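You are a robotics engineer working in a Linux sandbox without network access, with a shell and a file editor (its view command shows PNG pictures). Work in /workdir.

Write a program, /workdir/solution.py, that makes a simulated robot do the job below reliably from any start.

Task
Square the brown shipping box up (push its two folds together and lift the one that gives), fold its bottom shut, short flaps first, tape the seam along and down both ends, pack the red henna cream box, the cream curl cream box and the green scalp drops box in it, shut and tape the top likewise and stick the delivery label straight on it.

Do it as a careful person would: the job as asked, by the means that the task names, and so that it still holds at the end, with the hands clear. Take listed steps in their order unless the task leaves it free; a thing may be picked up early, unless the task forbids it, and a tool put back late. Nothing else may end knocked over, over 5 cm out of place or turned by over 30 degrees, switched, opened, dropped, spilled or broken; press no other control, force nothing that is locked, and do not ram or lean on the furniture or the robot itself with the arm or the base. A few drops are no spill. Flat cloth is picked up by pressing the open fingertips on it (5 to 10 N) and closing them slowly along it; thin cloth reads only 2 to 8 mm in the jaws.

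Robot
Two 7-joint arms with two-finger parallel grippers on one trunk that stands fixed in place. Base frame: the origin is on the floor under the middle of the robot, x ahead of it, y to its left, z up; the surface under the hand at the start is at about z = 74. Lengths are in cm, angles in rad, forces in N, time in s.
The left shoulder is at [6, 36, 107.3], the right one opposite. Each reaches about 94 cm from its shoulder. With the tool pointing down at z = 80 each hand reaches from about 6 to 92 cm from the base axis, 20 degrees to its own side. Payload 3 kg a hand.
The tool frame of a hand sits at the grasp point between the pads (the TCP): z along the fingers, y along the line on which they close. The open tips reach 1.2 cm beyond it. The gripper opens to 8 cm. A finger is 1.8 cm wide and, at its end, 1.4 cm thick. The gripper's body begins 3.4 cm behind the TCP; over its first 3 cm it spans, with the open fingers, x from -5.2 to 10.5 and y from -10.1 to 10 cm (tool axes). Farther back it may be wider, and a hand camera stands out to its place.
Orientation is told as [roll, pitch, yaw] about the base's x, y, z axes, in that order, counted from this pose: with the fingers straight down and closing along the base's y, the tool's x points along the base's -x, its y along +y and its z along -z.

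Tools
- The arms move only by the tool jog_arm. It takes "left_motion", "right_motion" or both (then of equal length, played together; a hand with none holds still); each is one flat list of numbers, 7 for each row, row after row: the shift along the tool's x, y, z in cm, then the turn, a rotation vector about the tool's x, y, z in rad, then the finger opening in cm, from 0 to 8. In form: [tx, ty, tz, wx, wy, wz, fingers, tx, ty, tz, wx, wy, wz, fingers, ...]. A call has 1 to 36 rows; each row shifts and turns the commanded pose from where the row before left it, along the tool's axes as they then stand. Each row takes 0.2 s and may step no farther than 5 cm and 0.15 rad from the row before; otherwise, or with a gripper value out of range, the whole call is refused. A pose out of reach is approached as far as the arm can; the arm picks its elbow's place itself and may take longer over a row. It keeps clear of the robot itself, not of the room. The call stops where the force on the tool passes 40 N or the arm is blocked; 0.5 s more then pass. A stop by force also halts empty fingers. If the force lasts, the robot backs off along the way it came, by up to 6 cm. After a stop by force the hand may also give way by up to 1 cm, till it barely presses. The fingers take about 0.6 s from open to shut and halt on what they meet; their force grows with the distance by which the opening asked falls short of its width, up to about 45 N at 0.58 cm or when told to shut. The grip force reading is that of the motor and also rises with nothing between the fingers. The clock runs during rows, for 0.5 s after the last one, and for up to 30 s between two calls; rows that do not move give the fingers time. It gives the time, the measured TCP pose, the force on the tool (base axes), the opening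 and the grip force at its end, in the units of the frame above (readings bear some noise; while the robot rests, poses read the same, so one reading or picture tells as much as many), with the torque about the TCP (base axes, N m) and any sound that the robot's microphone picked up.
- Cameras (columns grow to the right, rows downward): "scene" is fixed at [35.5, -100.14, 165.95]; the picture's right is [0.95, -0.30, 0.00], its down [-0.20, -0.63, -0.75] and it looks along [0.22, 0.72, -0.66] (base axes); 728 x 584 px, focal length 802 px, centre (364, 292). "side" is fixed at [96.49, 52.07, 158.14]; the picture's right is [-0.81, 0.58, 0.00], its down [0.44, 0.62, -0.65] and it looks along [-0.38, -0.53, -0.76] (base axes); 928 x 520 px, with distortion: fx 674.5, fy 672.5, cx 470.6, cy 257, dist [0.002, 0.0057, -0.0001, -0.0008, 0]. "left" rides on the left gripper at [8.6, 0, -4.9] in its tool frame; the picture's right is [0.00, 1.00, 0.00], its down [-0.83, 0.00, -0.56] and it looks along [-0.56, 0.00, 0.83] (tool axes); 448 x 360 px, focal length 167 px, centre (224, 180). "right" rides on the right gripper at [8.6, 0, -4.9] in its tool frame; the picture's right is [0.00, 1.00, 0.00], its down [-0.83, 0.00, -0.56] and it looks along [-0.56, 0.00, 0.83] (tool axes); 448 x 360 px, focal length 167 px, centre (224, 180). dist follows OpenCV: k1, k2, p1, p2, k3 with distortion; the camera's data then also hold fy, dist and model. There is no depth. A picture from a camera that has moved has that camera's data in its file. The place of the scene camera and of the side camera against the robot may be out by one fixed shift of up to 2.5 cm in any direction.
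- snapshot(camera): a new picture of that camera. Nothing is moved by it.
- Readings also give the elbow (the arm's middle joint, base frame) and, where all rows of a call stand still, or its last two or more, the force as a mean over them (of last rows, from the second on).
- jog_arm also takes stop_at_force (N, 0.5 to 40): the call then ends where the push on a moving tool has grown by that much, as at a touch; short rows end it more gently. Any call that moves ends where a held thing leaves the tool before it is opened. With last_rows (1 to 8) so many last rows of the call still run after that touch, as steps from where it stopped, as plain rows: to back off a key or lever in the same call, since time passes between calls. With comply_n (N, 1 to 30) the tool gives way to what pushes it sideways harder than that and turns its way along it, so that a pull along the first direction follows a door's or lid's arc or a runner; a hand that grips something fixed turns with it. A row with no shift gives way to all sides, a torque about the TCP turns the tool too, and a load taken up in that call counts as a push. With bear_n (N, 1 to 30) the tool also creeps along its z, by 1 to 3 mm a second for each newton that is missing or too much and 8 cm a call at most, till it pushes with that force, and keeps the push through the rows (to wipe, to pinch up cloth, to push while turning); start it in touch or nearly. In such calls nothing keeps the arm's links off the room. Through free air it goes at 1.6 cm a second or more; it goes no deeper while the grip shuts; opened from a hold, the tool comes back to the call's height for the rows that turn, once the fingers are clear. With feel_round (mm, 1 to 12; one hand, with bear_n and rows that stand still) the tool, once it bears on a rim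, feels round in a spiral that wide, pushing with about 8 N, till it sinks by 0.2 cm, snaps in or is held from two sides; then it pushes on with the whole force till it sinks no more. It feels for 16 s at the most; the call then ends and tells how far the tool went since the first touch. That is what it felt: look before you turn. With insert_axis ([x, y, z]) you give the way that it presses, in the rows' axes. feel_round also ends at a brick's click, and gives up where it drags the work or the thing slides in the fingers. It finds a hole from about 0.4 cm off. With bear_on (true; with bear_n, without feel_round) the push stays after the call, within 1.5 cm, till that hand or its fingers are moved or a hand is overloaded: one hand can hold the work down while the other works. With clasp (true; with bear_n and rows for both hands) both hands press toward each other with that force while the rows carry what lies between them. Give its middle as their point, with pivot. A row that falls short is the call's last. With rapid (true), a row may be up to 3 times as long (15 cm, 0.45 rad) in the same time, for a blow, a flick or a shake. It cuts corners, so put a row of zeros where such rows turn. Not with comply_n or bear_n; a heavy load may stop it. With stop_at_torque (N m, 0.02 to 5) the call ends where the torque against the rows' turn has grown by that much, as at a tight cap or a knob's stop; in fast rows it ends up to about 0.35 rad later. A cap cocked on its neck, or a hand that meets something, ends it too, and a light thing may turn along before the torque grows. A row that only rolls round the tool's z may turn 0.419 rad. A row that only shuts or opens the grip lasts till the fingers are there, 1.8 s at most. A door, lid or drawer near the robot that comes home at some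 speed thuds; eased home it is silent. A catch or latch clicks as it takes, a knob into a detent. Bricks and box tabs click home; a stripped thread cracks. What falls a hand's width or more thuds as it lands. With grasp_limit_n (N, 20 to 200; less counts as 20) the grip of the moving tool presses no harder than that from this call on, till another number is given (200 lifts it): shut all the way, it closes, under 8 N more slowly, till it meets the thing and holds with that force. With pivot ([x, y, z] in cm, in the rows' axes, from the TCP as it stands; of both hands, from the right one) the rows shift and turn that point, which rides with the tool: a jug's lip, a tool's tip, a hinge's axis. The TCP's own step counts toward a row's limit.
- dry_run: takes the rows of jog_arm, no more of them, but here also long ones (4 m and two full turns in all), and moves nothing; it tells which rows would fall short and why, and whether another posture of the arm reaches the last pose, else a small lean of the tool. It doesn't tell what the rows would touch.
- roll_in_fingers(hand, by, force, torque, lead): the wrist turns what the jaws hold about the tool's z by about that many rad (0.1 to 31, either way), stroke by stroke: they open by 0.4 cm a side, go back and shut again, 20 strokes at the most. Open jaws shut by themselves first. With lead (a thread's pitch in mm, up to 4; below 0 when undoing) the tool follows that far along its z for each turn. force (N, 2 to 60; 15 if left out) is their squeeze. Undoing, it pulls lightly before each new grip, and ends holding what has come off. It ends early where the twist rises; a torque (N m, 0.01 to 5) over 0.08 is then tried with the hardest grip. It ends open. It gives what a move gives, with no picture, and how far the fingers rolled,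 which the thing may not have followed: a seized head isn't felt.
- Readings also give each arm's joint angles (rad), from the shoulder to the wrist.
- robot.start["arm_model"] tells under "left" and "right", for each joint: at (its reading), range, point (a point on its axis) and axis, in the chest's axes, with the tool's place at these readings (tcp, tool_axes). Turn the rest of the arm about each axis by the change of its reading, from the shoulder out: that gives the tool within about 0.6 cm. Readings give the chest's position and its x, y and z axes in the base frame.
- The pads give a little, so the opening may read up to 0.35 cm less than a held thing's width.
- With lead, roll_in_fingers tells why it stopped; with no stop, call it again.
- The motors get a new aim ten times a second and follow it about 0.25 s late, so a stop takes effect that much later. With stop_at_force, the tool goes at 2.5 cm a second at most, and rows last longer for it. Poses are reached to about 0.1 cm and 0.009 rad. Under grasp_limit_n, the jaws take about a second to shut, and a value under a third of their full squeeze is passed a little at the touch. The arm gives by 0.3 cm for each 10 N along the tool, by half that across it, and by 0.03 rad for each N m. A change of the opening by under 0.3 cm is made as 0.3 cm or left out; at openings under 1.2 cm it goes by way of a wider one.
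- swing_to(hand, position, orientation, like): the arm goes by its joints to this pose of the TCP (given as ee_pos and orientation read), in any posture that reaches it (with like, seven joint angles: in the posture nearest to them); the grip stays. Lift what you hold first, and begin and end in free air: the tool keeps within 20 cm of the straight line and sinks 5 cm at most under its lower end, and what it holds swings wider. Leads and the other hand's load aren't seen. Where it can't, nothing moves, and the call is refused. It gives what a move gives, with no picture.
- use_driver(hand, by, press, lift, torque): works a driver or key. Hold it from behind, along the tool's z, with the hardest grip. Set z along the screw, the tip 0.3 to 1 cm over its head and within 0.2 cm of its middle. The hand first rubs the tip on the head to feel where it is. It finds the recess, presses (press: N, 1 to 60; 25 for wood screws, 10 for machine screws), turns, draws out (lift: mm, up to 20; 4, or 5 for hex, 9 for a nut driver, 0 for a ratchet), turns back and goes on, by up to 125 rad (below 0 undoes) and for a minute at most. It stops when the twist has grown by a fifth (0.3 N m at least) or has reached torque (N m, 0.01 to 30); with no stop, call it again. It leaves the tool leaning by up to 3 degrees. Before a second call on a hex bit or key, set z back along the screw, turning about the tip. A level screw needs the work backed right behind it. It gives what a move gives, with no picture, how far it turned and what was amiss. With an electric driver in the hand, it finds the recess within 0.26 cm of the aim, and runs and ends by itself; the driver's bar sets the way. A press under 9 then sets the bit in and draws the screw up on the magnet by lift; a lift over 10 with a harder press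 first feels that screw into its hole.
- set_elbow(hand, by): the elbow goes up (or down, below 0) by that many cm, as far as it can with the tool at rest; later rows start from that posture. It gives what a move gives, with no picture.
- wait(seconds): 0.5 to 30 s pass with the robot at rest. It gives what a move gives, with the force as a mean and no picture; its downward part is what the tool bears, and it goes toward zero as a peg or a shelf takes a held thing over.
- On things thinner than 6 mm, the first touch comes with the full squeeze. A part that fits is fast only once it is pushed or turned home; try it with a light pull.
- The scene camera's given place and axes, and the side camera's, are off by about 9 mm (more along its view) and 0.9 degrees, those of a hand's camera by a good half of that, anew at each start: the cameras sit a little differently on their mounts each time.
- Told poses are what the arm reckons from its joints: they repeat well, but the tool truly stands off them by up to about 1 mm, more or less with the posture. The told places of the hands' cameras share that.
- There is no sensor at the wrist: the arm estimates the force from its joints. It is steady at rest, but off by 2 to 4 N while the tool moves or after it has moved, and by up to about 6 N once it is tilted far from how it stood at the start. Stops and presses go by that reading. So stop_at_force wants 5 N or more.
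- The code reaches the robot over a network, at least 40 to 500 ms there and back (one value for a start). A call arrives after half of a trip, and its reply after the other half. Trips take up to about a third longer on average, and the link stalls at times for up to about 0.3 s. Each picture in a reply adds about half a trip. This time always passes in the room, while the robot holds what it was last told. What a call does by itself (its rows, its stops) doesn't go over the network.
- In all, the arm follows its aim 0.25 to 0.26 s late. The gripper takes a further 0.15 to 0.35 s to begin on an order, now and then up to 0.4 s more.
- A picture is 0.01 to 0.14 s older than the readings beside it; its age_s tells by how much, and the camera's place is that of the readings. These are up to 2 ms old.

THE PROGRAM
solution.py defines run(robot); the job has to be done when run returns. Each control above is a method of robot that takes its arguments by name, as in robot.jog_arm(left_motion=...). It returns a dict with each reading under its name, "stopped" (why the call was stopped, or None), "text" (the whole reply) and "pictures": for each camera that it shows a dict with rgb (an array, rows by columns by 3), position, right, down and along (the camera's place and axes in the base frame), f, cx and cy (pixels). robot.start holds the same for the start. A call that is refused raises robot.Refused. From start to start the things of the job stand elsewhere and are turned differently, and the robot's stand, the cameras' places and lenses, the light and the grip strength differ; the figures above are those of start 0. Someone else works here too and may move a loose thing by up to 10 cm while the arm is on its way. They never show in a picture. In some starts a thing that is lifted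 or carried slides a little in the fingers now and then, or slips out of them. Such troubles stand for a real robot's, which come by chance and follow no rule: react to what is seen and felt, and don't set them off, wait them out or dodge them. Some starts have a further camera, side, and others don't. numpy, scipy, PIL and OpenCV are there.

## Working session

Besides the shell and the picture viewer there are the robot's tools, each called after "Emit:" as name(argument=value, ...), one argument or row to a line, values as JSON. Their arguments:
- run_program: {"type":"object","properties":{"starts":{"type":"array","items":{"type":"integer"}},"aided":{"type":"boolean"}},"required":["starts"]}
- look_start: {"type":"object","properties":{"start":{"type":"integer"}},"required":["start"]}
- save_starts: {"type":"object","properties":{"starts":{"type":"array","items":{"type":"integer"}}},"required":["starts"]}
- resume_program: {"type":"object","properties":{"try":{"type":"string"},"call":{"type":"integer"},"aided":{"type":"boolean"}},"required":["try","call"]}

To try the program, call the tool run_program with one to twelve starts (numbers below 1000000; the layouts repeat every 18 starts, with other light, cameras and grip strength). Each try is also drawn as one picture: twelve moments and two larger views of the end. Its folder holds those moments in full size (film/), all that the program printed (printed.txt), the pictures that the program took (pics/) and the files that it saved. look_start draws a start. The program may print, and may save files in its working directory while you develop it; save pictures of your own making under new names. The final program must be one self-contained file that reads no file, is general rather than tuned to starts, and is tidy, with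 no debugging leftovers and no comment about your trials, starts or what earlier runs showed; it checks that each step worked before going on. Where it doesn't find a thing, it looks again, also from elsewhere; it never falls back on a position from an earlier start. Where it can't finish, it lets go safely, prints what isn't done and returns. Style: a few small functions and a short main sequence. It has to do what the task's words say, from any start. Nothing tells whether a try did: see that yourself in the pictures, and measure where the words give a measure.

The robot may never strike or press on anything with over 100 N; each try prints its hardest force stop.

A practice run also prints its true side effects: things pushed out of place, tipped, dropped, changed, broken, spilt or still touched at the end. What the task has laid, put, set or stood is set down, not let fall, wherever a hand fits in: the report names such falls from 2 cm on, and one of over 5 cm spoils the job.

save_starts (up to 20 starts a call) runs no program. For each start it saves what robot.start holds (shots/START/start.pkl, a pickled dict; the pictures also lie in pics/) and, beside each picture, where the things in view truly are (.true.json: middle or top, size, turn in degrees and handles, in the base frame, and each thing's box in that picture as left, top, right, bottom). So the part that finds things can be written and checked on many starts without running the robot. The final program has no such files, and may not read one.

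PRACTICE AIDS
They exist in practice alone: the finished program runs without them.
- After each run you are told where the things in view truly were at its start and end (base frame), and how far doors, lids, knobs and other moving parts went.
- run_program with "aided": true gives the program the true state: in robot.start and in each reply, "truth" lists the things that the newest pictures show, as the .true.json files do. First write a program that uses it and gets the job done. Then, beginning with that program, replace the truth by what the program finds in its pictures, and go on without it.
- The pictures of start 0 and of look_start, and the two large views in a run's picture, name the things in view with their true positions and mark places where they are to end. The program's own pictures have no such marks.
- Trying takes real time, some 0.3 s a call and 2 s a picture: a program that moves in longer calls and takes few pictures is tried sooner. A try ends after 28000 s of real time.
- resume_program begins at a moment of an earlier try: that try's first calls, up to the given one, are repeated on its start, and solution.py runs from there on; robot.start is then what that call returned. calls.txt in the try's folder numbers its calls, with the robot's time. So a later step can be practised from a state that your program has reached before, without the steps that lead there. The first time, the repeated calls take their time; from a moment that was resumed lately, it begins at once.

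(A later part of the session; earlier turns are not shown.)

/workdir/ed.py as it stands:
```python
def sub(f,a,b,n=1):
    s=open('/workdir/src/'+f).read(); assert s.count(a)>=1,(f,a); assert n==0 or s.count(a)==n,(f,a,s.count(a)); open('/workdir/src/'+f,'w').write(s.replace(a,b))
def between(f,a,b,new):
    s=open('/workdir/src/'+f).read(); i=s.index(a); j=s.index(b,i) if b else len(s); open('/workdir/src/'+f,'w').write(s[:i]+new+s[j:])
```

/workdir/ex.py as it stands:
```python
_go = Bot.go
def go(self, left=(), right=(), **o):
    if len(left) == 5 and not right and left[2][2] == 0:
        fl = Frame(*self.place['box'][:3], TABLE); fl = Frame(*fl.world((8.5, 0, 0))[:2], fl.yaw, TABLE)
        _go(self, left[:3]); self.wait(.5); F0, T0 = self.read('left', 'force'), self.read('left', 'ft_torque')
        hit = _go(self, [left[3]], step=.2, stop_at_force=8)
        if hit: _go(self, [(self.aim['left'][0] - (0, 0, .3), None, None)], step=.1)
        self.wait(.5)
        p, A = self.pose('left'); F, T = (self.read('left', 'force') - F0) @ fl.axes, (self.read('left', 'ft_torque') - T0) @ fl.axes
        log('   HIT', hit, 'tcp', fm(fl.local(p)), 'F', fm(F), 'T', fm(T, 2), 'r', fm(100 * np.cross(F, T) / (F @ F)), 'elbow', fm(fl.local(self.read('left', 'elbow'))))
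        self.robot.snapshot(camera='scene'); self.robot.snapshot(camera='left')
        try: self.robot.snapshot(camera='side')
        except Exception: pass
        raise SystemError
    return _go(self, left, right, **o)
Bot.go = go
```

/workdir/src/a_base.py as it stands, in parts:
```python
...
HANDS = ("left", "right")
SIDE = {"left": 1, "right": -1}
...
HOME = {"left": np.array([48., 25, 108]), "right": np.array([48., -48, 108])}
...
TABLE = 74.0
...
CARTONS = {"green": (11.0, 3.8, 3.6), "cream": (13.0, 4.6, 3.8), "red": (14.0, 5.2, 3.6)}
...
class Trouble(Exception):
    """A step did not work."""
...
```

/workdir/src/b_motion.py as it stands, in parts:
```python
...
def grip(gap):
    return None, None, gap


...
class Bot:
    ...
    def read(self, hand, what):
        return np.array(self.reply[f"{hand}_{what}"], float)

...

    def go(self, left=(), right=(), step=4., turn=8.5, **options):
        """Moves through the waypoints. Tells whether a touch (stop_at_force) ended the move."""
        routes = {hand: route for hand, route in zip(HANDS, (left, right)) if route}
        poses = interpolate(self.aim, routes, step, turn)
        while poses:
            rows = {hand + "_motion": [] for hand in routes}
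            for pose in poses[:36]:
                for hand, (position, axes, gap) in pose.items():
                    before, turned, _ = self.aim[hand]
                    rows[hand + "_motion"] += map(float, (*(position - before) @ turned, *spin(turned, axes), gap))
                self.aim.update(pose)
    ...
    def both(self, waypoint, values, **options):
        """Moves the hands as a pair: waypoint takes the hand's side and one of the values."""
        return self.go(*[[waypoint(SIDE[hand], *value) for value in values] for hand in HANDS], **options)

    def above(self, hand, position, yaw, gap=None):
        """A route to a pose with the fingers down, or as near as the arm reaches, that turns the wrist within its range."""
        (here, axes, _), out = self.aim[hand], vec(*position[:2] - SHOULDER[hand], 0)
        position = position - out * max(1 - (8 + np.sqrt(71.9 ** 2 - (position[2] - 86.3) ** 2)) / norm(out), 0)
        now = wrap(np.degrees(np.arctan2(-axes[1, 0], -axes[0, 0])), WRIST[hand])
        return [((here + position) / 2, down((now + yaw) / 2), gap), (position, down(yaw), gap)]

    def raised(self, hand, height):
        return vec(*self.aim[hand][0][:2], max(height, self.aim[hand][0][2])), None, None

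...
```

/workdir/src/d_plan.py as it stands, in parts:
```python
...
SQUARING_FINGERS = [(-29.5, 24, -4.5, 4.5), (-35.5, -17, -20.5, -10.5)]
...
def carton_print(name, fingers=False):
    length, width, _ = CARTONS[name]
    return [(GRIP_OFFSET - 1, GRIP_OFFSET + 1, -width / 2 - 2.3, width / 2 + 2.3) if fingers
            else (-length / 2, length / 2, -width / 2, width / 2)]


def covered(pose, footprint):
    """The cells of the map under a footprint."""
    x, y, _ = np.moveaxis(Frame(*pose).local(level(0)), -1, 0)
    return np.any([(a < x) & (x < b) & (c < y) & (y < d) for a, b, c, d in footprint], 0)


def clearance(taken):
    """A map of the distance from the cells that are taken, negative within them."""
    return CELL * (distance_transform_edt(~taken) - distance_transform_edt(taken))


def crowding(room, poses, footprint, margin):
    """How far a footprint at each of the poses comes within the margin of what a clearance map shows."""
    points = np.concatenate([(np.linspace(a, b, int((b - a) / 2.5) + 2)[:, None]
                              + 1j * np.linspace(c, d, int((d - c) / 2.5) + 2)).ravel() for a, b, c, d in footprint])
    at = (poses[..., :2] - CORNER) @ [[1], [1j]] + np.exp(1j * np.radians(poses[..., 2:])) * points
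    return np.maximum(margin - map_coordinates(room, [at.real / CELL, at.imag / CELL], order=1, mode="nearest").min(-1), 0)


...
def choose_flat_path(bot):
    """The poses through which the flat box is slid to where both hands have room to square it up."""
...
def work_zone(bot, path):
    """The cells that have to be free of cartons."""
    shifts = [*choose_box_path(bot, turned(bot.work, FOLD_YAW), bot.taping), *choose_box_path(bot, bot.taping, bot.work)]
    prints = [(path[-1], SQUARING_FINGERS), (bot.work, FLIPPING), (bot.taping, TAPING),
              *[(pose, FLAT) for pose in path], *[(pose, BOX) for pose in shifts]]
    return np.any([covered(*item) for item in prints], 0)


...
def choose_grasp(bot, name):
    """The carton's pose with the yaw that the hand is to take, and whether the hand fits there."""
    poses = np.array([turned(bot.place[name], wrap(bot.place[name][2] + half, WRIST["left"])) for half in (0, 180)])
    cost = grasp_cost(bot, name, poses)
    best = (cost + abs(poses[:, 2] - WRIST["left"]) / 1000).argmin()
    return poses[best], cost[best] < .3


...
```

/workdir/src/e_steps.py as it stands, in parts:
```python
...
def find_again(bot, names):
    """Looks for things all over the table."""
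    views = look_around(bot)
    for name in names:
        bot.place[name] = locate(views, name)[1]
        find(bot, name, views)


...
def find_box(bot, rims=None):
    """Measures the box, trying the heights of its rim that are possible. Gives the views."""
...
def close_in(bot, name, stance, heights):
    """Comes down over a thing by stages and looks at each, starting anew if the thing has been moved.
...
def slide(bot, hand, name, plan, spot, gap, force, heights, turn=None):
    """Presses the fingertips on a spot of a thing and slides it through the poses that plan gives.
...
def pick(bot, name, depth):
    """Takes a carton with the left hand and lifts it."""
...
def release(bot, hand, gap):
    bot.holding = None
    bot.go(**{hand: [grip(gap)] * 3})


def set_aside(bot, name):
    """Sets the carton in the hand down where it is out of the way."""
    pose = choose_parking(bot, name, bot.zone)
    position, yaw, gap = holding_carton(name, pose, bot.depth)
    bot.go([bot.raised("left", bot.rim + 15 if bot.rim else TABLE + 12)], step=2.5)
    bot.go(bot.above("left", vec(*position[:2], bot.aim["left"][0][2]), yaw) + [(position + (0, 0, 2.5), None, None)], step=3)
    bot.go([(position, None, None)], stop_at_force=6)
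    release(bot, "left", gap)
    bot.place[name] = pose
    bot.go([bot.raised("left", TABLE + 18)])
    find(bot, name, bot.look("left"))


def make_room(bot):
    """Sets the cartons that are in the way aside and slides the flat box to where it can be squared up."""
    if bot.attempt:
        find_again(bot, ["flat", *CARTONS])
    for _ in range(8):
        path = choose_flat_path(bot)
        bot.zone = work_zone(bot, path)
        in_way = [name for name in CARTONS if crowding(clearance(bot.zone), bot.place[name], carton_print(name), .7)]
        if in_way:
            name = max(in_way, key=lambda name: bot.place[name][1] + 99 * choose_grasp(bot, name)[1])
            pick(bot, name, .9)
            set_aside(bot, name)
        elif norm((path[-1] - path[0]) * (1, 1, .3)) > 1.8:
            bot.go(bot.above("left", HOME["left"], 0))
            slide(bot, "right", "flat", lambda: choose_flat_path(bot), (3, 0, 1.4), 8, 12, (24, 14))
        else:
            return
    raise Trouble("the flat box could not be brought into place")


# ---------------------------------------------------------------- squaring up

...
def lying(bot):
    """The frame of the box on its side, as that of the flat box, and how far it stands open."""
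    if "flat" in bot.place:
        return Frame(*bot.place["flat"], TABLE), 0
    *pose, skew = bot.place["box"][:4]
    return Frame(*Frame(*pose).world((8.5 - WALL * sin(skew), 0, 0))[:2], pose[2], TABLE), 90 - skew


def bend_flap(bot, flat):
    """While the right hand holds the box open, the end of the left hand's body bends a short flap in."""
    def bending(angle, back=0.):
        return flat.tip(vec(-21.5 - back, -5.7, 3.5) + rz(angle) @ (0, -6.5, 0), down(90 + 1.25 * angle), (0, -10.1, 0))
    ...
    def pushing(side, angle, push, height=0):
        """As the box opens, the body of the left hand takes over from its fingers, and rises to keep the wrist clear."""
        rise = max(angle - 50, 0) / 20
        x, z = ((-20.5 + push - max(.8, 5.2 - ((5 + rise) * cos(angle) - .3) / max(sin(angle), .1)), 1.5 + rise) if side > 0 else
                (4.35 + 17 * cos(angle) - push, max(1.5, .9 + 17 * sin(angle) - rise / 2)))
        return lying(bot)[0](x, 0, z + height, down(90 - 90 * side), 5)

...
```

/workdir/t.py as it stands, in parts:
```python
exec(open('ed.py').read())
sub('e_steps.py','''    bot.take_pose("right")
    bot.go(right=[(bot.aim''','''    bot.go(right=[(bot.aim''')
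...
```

```bash
cd /workdir && cat dev.py build.sh sm.sh lg.sh ed.py
```

```text
# ================= dev harness
import pickle, os, time, traceback, json
CFG = %CFG%
LOG = open('log.txt', 'a', buffering=1); TRUTH = {}; NOTES = []; N = [0]; BOT = [None]; EX = {}
def fm(v, n=1): return ','.join('0' if abs(x) < .5 * 10 ** -n else '%.*f' % (n, x) for x in np.atleast_1d(v))
def log(*a): print(*a, file=LOG)
def brief(T):
    o = {}
    for n, t in T.items():
        if 'now' in t:
            k = ''.join(w[0] for w in n.split()[1:])
            if k == 'bw': o['W'] = 180 - t['now']
            elif k[1] == 'w': o['W'] = t['now']
            elif abs(t['now']) > 1.5 and not (k[1] == 'b' and abs(t['now'] - 90) < 1): o[k[:2]] = t['now']
    s = ' '.join('%s=%.0f' % kv for kv in sorted(o.items()))
    if 'box' in T: b = T['box']; s += f" B {fm(b['centre'])} y{b['yaw']:.0f} t{b['tilt']}"
    return s
class Spy:
    def __init__(s, r): s.r, s.start, s.Refused, s.lastb, s.seen = r, r.start, r.Refused, '', []
    def __getattr__(s, name):
        def call(**kw):
            R = getattr(s.r, name)(**kw); N[0] += 1; BOT[0].now = R.get('t', 0)
            T = {t['name'].replace('brown shipping box', 'box'): t for t in R.get('truth') or []}
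            for t in T.values(): t['n'] = N[0]
            TRUTH.update(T)
            fr = [f for f in traceback.extract_stack()[:-1] if f.name not in ('go', 'both', 'look', 'picture', '<listcomp>', 'swing', 'home', 'wait', 'release')][-1]
            t = f"#{N[0]} {fr.name}:{fr.lineno} {name[:4]} {kw.get('camera', '')}"
            if 'left_ee_pos' in R:
                for h in HANDS:
                    if h + '_motion' in kw or kw.get('hand') == h:
                        t += f" |{h[0]} {fm(R[h + '_ee_pos'])} e {fm(np.array(R[h + '_ee_pos']) - BOT[0].aim[h][0]) if name == 'jog_arm' else ''} F {fm(R[h + '_force'], 0)} g{R[h + '_finger_gap']:.1f}" + (f"/{R[h + '_grip_force']:.0f}" if R[h + '_grip_force'] > 3 else '')
                        if CFG.get('q') or 'out of reach' in R['text']: t += ' q' + fm(R[h + '_joint angles']) + ' E' + fm(R[h + '_elbow'], 0)
                        if h == 'right' and BOT[0].holding == 'gun': t += ' T%.2f' % (vec(*R['right_ft_torque']) @ Rotation.from_euler('xyz', R['right_orientation']).as_matrix() @ down() @ GUN_LEAN.T)[2]
                ex = [l for l in R['text'].split('\n') if not l.startswith(('t:', 'left_', 'right_', 'chest', 'stops so far', 'left joints', 'right joints')) and l not in s.seen and not (l.startswith('hardest') and s.seen.append(l))]
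                if ex: t += ' !! ' + ' '.join(ex).replace('the force on the tool', 'F').split('; the commanded')[0][:260]
            hn = BOT[0].holding
            if hn and hn != 'box' and 'left_ee_pos' in R:
                tn = dict(red='red henna cream box', cream='cream curl cream box', green='green scalp drops box', label='delivery label', gun='red tape gun')[hn]
                if tn in T:
                    h = 'right' if hn == 'gun' else 'left'; A = Rotation.from_euler('xyz', R[h + '_orientation']).as_matrix() @ down()
                    t += f" H {fm((vec(*T[tn]['centre']) - R[h + '_ee_pos']) @ A @ (GUN_LEAN.T if hn == 'gun' else np.eye(3)), 2 if hn == 'gun' else 1)} t{T[tn].get('tilt')}"
            b = brief(T)
            if b and b != s.lastb: t += ' || ' + b; s.lastb = b
            log(t); return R
        return call
def true_pose(name):
    T = TRUTH
    try:
        if name == 'flat':
            a, b = [vec(*T[k]['centre'][:2]) for k in ('box left wall', 'box back wall')]; d = (b - a) / norm(b - a)
            return vec(*a + 12 * d, np.degrees(np.arctan2(d[1], d[0])))
        if name == 'gun':
            g = T['red tape gun']; return vec(*(vec(*g['centre']) + rz(g['yaw']) @ vec(-5.36, -1.67, 0))[:2], g['yaw'])
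        if name in ('box', 'tube'):
            f, k = vec(*T['box']['centre']), vec(*T['box back wall']['centre']); W = 180 - T['box back wall']['now']; y = T['box']['yaw']
            if name == 'tube': return vec(*(f + rz(y) @ vec(8.5, 0, 0))[:2], y, W)
            y = wrap(y, 0, 180); d = (k - f) @ rz(y)
            return vec(*(f + k)[:2] / 2, y, d[0] / d[1])
        t = T[dict(red='red henna cream box', cream='cream curl cream box', green='green scalp drops box', label='delivery label')[name]]
        return vec(*t['centre'][:2], t['yaw'] + 90)
    except KeyError: return None
def err(name, p):
    t = true_pose(name)
    return '' if t is None else 'err ' + fm([*(p - t)[:2], wrap(p[2] - t[2], 0, 180), *(p[3:len(t)] - t[3:])], 2)
_View = View
class View(_View):
    def __init__(s, hand, picture, table, mount): _View.__init__(s, hand, picture, table, mount); s.raw = (hand, picture, table, mount.copy())
def note(bot, tag, views, *r):
    if r:
        t = true_pose('box' if r[2] else 'tube'); e = ''
        if t is not None:
            if r[2]: t[3] = np.degrees(np.arctan(t[3]))
            else: t[:2] += (rz(t[2]) @ (-8.5 + 8.6 * cos(t[3]), 0, 0))[:2]; t[3] = 90 - t[3]
            e = 'err ' + fm(r[1][:4] - t)
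        log('    box', r[2], fm(r[1]), 'q%.2f' % r[0], e)
    pickle.dump(dict(tag=tag, n=N[0], views=[v.raw for v in views], truth=dict(TRUTH), place={k: np.array(v) for k, v in bot.place.items()}, rim=bot.rim,
                     aim=dict(bot.aim), pose={h: bot.pose(h) for h in HANDS}, true={k: true_pose(k) for k in ('box', 'tube', 'gun', 'label')}), open('n%03d_%s.pkl' % (N[0], tag), 'wb'))
_fit = fit
def fit(views, models, guesses, *a, **k):
    t = time.process_time(); P, Q = _fit(views, models, guesses, *a, **k)
    for m, p, q in zip(models, P, Q):
        n = [k for k in MODELS if MODELS[k] is m]
        if n: log('    fit', *n, fm(p), 'q%.2f' % q, err(n[0], p) if n else '', 't%.1f' % (time.process_time() - t))
    if k.get('calibrate'): note(BOT[0], 'survey', views)
    return P, Q
def variant():
    for k in range(99):
        try: os.mkdir(f'/workdir/st/v{k}'); log('VARIANT', k); print('variant', k); return k
        except FileExistsError: pass
def run(robot):
    import glob
    first = 0
    if 'at' in CFG:
        first, n, extra = CFG['at']; f = glob.glob('/workdir/runs/' + CFG['src'] + '_' + os.getcwd().split('_')[-1] + f'/state{first}.pkl')[0]
        state, _, T = pickle.load(open(f, 'rb')); bot = BOT[0] = Bot(Spy(robot)); keep = dict(aim=bot.aim, reply=bot.reply)
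        bot.__dict__.update(state); bot.__dict__.update(keep); TRUTH.update(T); N[0] = n; exec(extra); log('from', f)
    elif robot.start.get('t', 1) > 0:
        files = sorted(glob.glob('/workdir/runs/*_' + os.getcwd().split('_')[-1] + '/state*.pkl'))[::-1]
        for f in files:
            state, n, T = pickle.load(open(f, 'rb'))
            if n and -.1 < robot.start['t'] - state['reply']['t'] < CFG.get('tol', 3.5) and CFG.get('src', '') in f: break
        else: print('no state', robot.start['t'], os.getcwd(), len(files)); return
        first = int(f.split('state')[1][:-4]); bot = BOT[0] = Bot(Spy(robot)) if 'left_ee_pos' in robot.start else Bot.__new__(Bot)
        bot.sounds = []; bot.__dict__.update(state); bot.robot = Spy(robot); TRUTH.update(T); N[0] = n; log('from', f)
    else: bot = BOT[0] = Bot(Spy(robot))
    for k in range(first, CFG.get('last', len(STEPS) - 1) + 1):
        pickle.dump(({a: b for a, b in bot.__dict__.items() if a != 'robot'}, N[0], TRUTH), open(f'state{k}.pkl', 'wb'))
        log(f"== {k} {STEPS[k][0]} call {N[0]} t {bot.reply['t']:.0f}")
        def step(b, f=EX.get(k, STEPS[k][1])):
            try: f(b)
            except Exception as e:
                log('XX', ' <- '.join(f'{f.name}:{f.lineno}' for f in traceback.extract_tb(e.__traceback__)[::-1][:-1]), repr(e)[:200]); print('step', k, 'call', N[0], end=' ')
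                if 'truth' in robot.start or 1:
                    for c in ('scene',):
                        try: bot.robot.snapshot(camera=c)
                        except Exception: pass
                raise
        try: ok = step(bot) or True if CFG.get('once') else attempt(bot, step)
        except Exception as e: ok = False; print(repr(e)[:150])
        if not ok: print('FAILED', k, STEPS[k][0], 'call', N[0]); return
        if k == 0 and bot.work is not None: log('    work', fm(bot.work))
    if 'last' not in CFG: attempt(bot, let_go)
    print('done', N[0], bot.reply['t'])
#!/bin/bash
# build.sh -> final solution ; build.sh "dict(...)" [ex.py] -> with dev harness (and an experiment)
cd /workdir; cat src/*.py > solution.py; rm -rf st/v[0-9]*
if [ -n "$1" ]; then python3 - "$1" <<'Q'
import sys
open('/workdir/solution.py','a').write(open('/workdir/dev.py').read().replace('%CFG%',sys.argv[1]))
Q
fi
[ -n "$2" ] && cat $2 >> solution.py
cd /tmp && python3 -c "exec(open('/workdir/solution.py').read())" && wc -l /workdir/solution.py
#!/bin/bash
# sm.sh RUN : summary per start
for d in /workdir/runs/$1_*; do echo "--- $(basename $d) $(grep -m1 -o 'g2.2/[0-9]*' $d/log.txt) $(grep '^==' $d/log.txt | awk '{printf "%s:%s ",$2,$(NF-2)}')"
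grep -n "^XX\|leant\|passed its limit\|out of reach\|    label\|    packed\|    taped\|blocked\|crack\|tear" $d/log.txt | grep -v "^[0-9]*:XX.*passed its" | sed 's/ jog_.*!!/ !!/; s/go:[0-9]* <- //; s/approached as far as the arm can//; s/ || .*//; s/rip //g; s/(the readings.*//' | cut -d: -f2- | cut -c1-${2:-150} | awk '/^    packed/{printf "P %s %s %.2f | ",$2,$3,$4; p=1; next} {if(p) print ""; p=0; print}'; done
#!/bin/bash
# lg.sh RUN from to [width]: log lines between two call numbers
awk -v a=$2 -v b=$3 '/^#/{n=substr($1,2)+0} n>=a&&n<=b' /workdir/runs/$1/log.txt | grep -v " snap [lrs]" | sed 's/ jog_  */ /; s/ g8.0//g; s/ e 0,0,0 / /g' | cut -c1-${4:-190}
def sub(f,a,b,n=1):
    s=open('/workdir/src/'+f).read(); assert s.count(a)>=1,(f,a); assert n==0 or s.count(a)==n,(f,a,s.count(a)); open('/workdir/src/'+f,'w').write(s.replace(a,b))
def between(f,a,b,new):
    s=open('/workdir/src/'+f).read(); i=s.index(a); j=s.index(b,i) if b else len(s); open('/workdir/src/'+f,'w').write(s[:i]+new+s[j:])
```

```bash
cd /workdir && python3 - <<'E'
exec(open('ed.py').read())
sub('g_main.py','''    bot.holding = None
    with suppress(Trouble):
        bot.go(*[[(position - 5 * axes[:, 2], None, None)] for position, axes, _ in bot.aim.values()], step=1.5)
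''','''    bot.holding = None
    with suppress(Trouble):
        bot.go(*[[grip(min(bot.read(hand, "finger_gap") + 1.2, 8))] * 3 for hand in HANDS])
    with suppress(Trouble):
        bot.go(*[[(position - 5 * axes[:, 2], None, None)] for position, axes, _ in bot.aim.values()], step=1.5)
''')
sub('b_motion.py','''    def go(self, left=(), right=(), step=4., turn=8.5, **options):
        """Moves through the waypoints. Tells whether a touch (stop_at_force) ended the move."""
''','''    def go(self, left=(), right=(), step=None, turn=8.5, **options):
        """Moves through the waypoints. Tells whether a touch (stop_at_force) ended the move."""
        step = step or (.35 if "stop_at_force" in options else 4)
''')
between('e_steps.py','def make_room(bot):','# ---------------------------------------------------------------- squaring up','''def clear_zone(bot):
    """Sets the cartons that lie in the work zone aside."""
    for _ in range(6):
        in_way = [name for name in CARTONS if crowding(clearance(bot.zone), bot.place[name], carton_print(name), .7)]
        if not in_way:
            return
        name = max(in_way, key=lambda name: bot.place[name][1] + 99 * choose_grasp(bot, name)[1])
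        pick(bot, name, .9)
        set_aside(bot, name)
    raise Trouble("the cartons could not be set aside")


def make_room(bot):
    """Clears the way and slides the flat box to where it can be squared up."""
    if bot.attempt:
        find_again(bot, ["flat", *CARTONS])
    for _ in range(4):
        path = choose_flat_path(bot)
        there = norm((path[-1] - path[0]) * (1, 1, .3)) < 1.8
        bot.zone = work_zone(bot, path[:1] if there else path)
        clear_zone(bot)
        if there:
            return
        bot.go(bot.above("left", HOME["left"], 0))
        slide(bot, "right", "flat", lambda: choose_flat_path(bot), (3, 0, 1.4), 8, 12, (24, 14))
    raise Trouble("the flat box could not be brought into place")


''')
sub('e_steps.py','''    bot.go([bot.raised("left", bot.rim + 15 if bot.rim else TABLE + 12)], step=2.5)
''','''    bot.go([bot.raised("left", bot.rim + 15 if bot.rim else TABLE + (12 if "flat" in bot.place else 23))], step=2.5)
''')
sub('e_steps.py','''    if "flat" in bot.place:
        close_in(bot, "flat", lambda: {hand: (pushing(SIDE[hand], 0, -1.2)[0], bot.place["flat"][2] + 90 - 90 * SIDE[hand], 5)
                                       for hand in HANDS}, (24, 16))
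    else:
        find_box(bot)
        bot.both(pushing, [(lying(bot)[1], -3, 22)])
    flat, opened = lying(bot)
    bot.both(pushing, [(opened, -1.2)], step=1.5)
''','''    if bot.attempt:
        flat = lying(bot)[0]
        bot.zone |= covered((*flat.origin[:2], flat.yaw), SQUARING_FINGERS)
        find_again(bot, CARTONS)
        clear_zone(bot)
    if "flat" in bot.place:
        close_in(bot, "flat", lambda: {hand: (pushing(SIDE[hand], 0, -1.2)[0], bot.place["flat"][2] + 90 - 90 * SIDE[hand], 5)
                                       for hand in HANDS}, (24, 16))
    else:
        find_box(bot)
        bot.both(pushing, [(lying(bot)[1], -3, 22)])
    flat, opened = lying(bot)
    bot.both(pushing, [(opened, -2, 6)], step=2)
    if bot.both(pushing, [(opened, -1.5)], stop_at_force=10):
        raise Trouble("something lies beside the box")
''')
E
grep -n "stop_at_force" src/*.py | cut -c1-170; ./lg.sh 089_start74 30 140 170 | grep -n "XX\|box\|==" | head -30
```

```text
src/b_motion.py:46:        """Moves through the waypoints. Tells whether a touch (stop_at_force) ended the move."""
src/b_motion.py:47:        step = step or (.35 if "stop_at_force" in options else 4)
src/b_motion.py:67:            elif stop and ("stop_at_force" not in options or "its limit" in stop):
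src/e_steps.py:127:    bot.go(**{hand: [(over[0] - (0, 0, 1.3), None, None)]}, step=.06, stop_at_force=5)
src/e_steps.py:157:    if bot.go([grasp], stop_at_force=7):
src/e_steps.py:178:    bot.go([(position, None, None)], stop_at_force=6)
src/e_steps.py:235:    if bot.go([bending(0, 1.5)], stop_at_force=12):
src/e_steps.py:267:    if bot.both(pushing, [(opened, -1.5)], stop_at_force=10):
src/e_steps.py:308:    bot.go([carrying(bot.work[:2], FOLD_YAW, 13.4, 90)], stop_at_force=7)
src/f_box.py:38:    if bot.both(pressing, [(.3, 7), (3, 6.3), (4.7, 5), (5.5, 3), (5.7, 1.8)], step=1, stop_at_force=20):
src/f_box.py:138:    if bot.go(right=[(position, None, None)], stop_at_force=8):
src/f_box.py:152:    bot.go(right=[holding_gun(bot, 0)], stop_at_force=10)
src/f_box.py:190:    bot.go(right=[(vec(48, -50, TABLE + 6.5), None, None)], stop_at_force=7)
src/f_box.py:223:    if not bot.go(right=rolling((11.3, 0, 4)), step=.3, stop_at_force=8):
src/f_box.py:314:    bot.go([box(x, y, z)], stop_at_force=7)
src/f_box.py:379:        bot.go(right=[label(x, 0, .3)], stop_at_force=7)
src/g_main.py:17:        bot.go([(bot.aim["left"][0] - (0, 0, 12), None, None)], stop_at_force=7)
44:== 2 squaring up call 73 t 116
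59:XX bend_flap:878 <- square_up:910 Trouble('something lies beside the flap')
66:    box None 54.5,-10.5,-103.5,49.0,26.0,2.3,-0.5,-0.5 q0.83 err 0.1,0.2,0.5,-0.7
76:XX bend_flap:878 <- square_up:910 Trouble('something lies beside the flap')
83:    box None 54.4,-10.4,-103.0,45.9,25.9,3.5,-1.1,-1.0 q0.82 err 0,0.3,0,-0.5
99:    box None 56.2,-3.9,-103.0,9.2,26.0,0.7,-2.0,-3.2 q0.84 err 0.1,0,0,-0.5
100:== 3 standing the box call 133 t 242
```

```bash
cd /workdir && ./build.sh "dict()" && cp -r src bak/src_090
```

```text
1526 /workdir/solution.py
```

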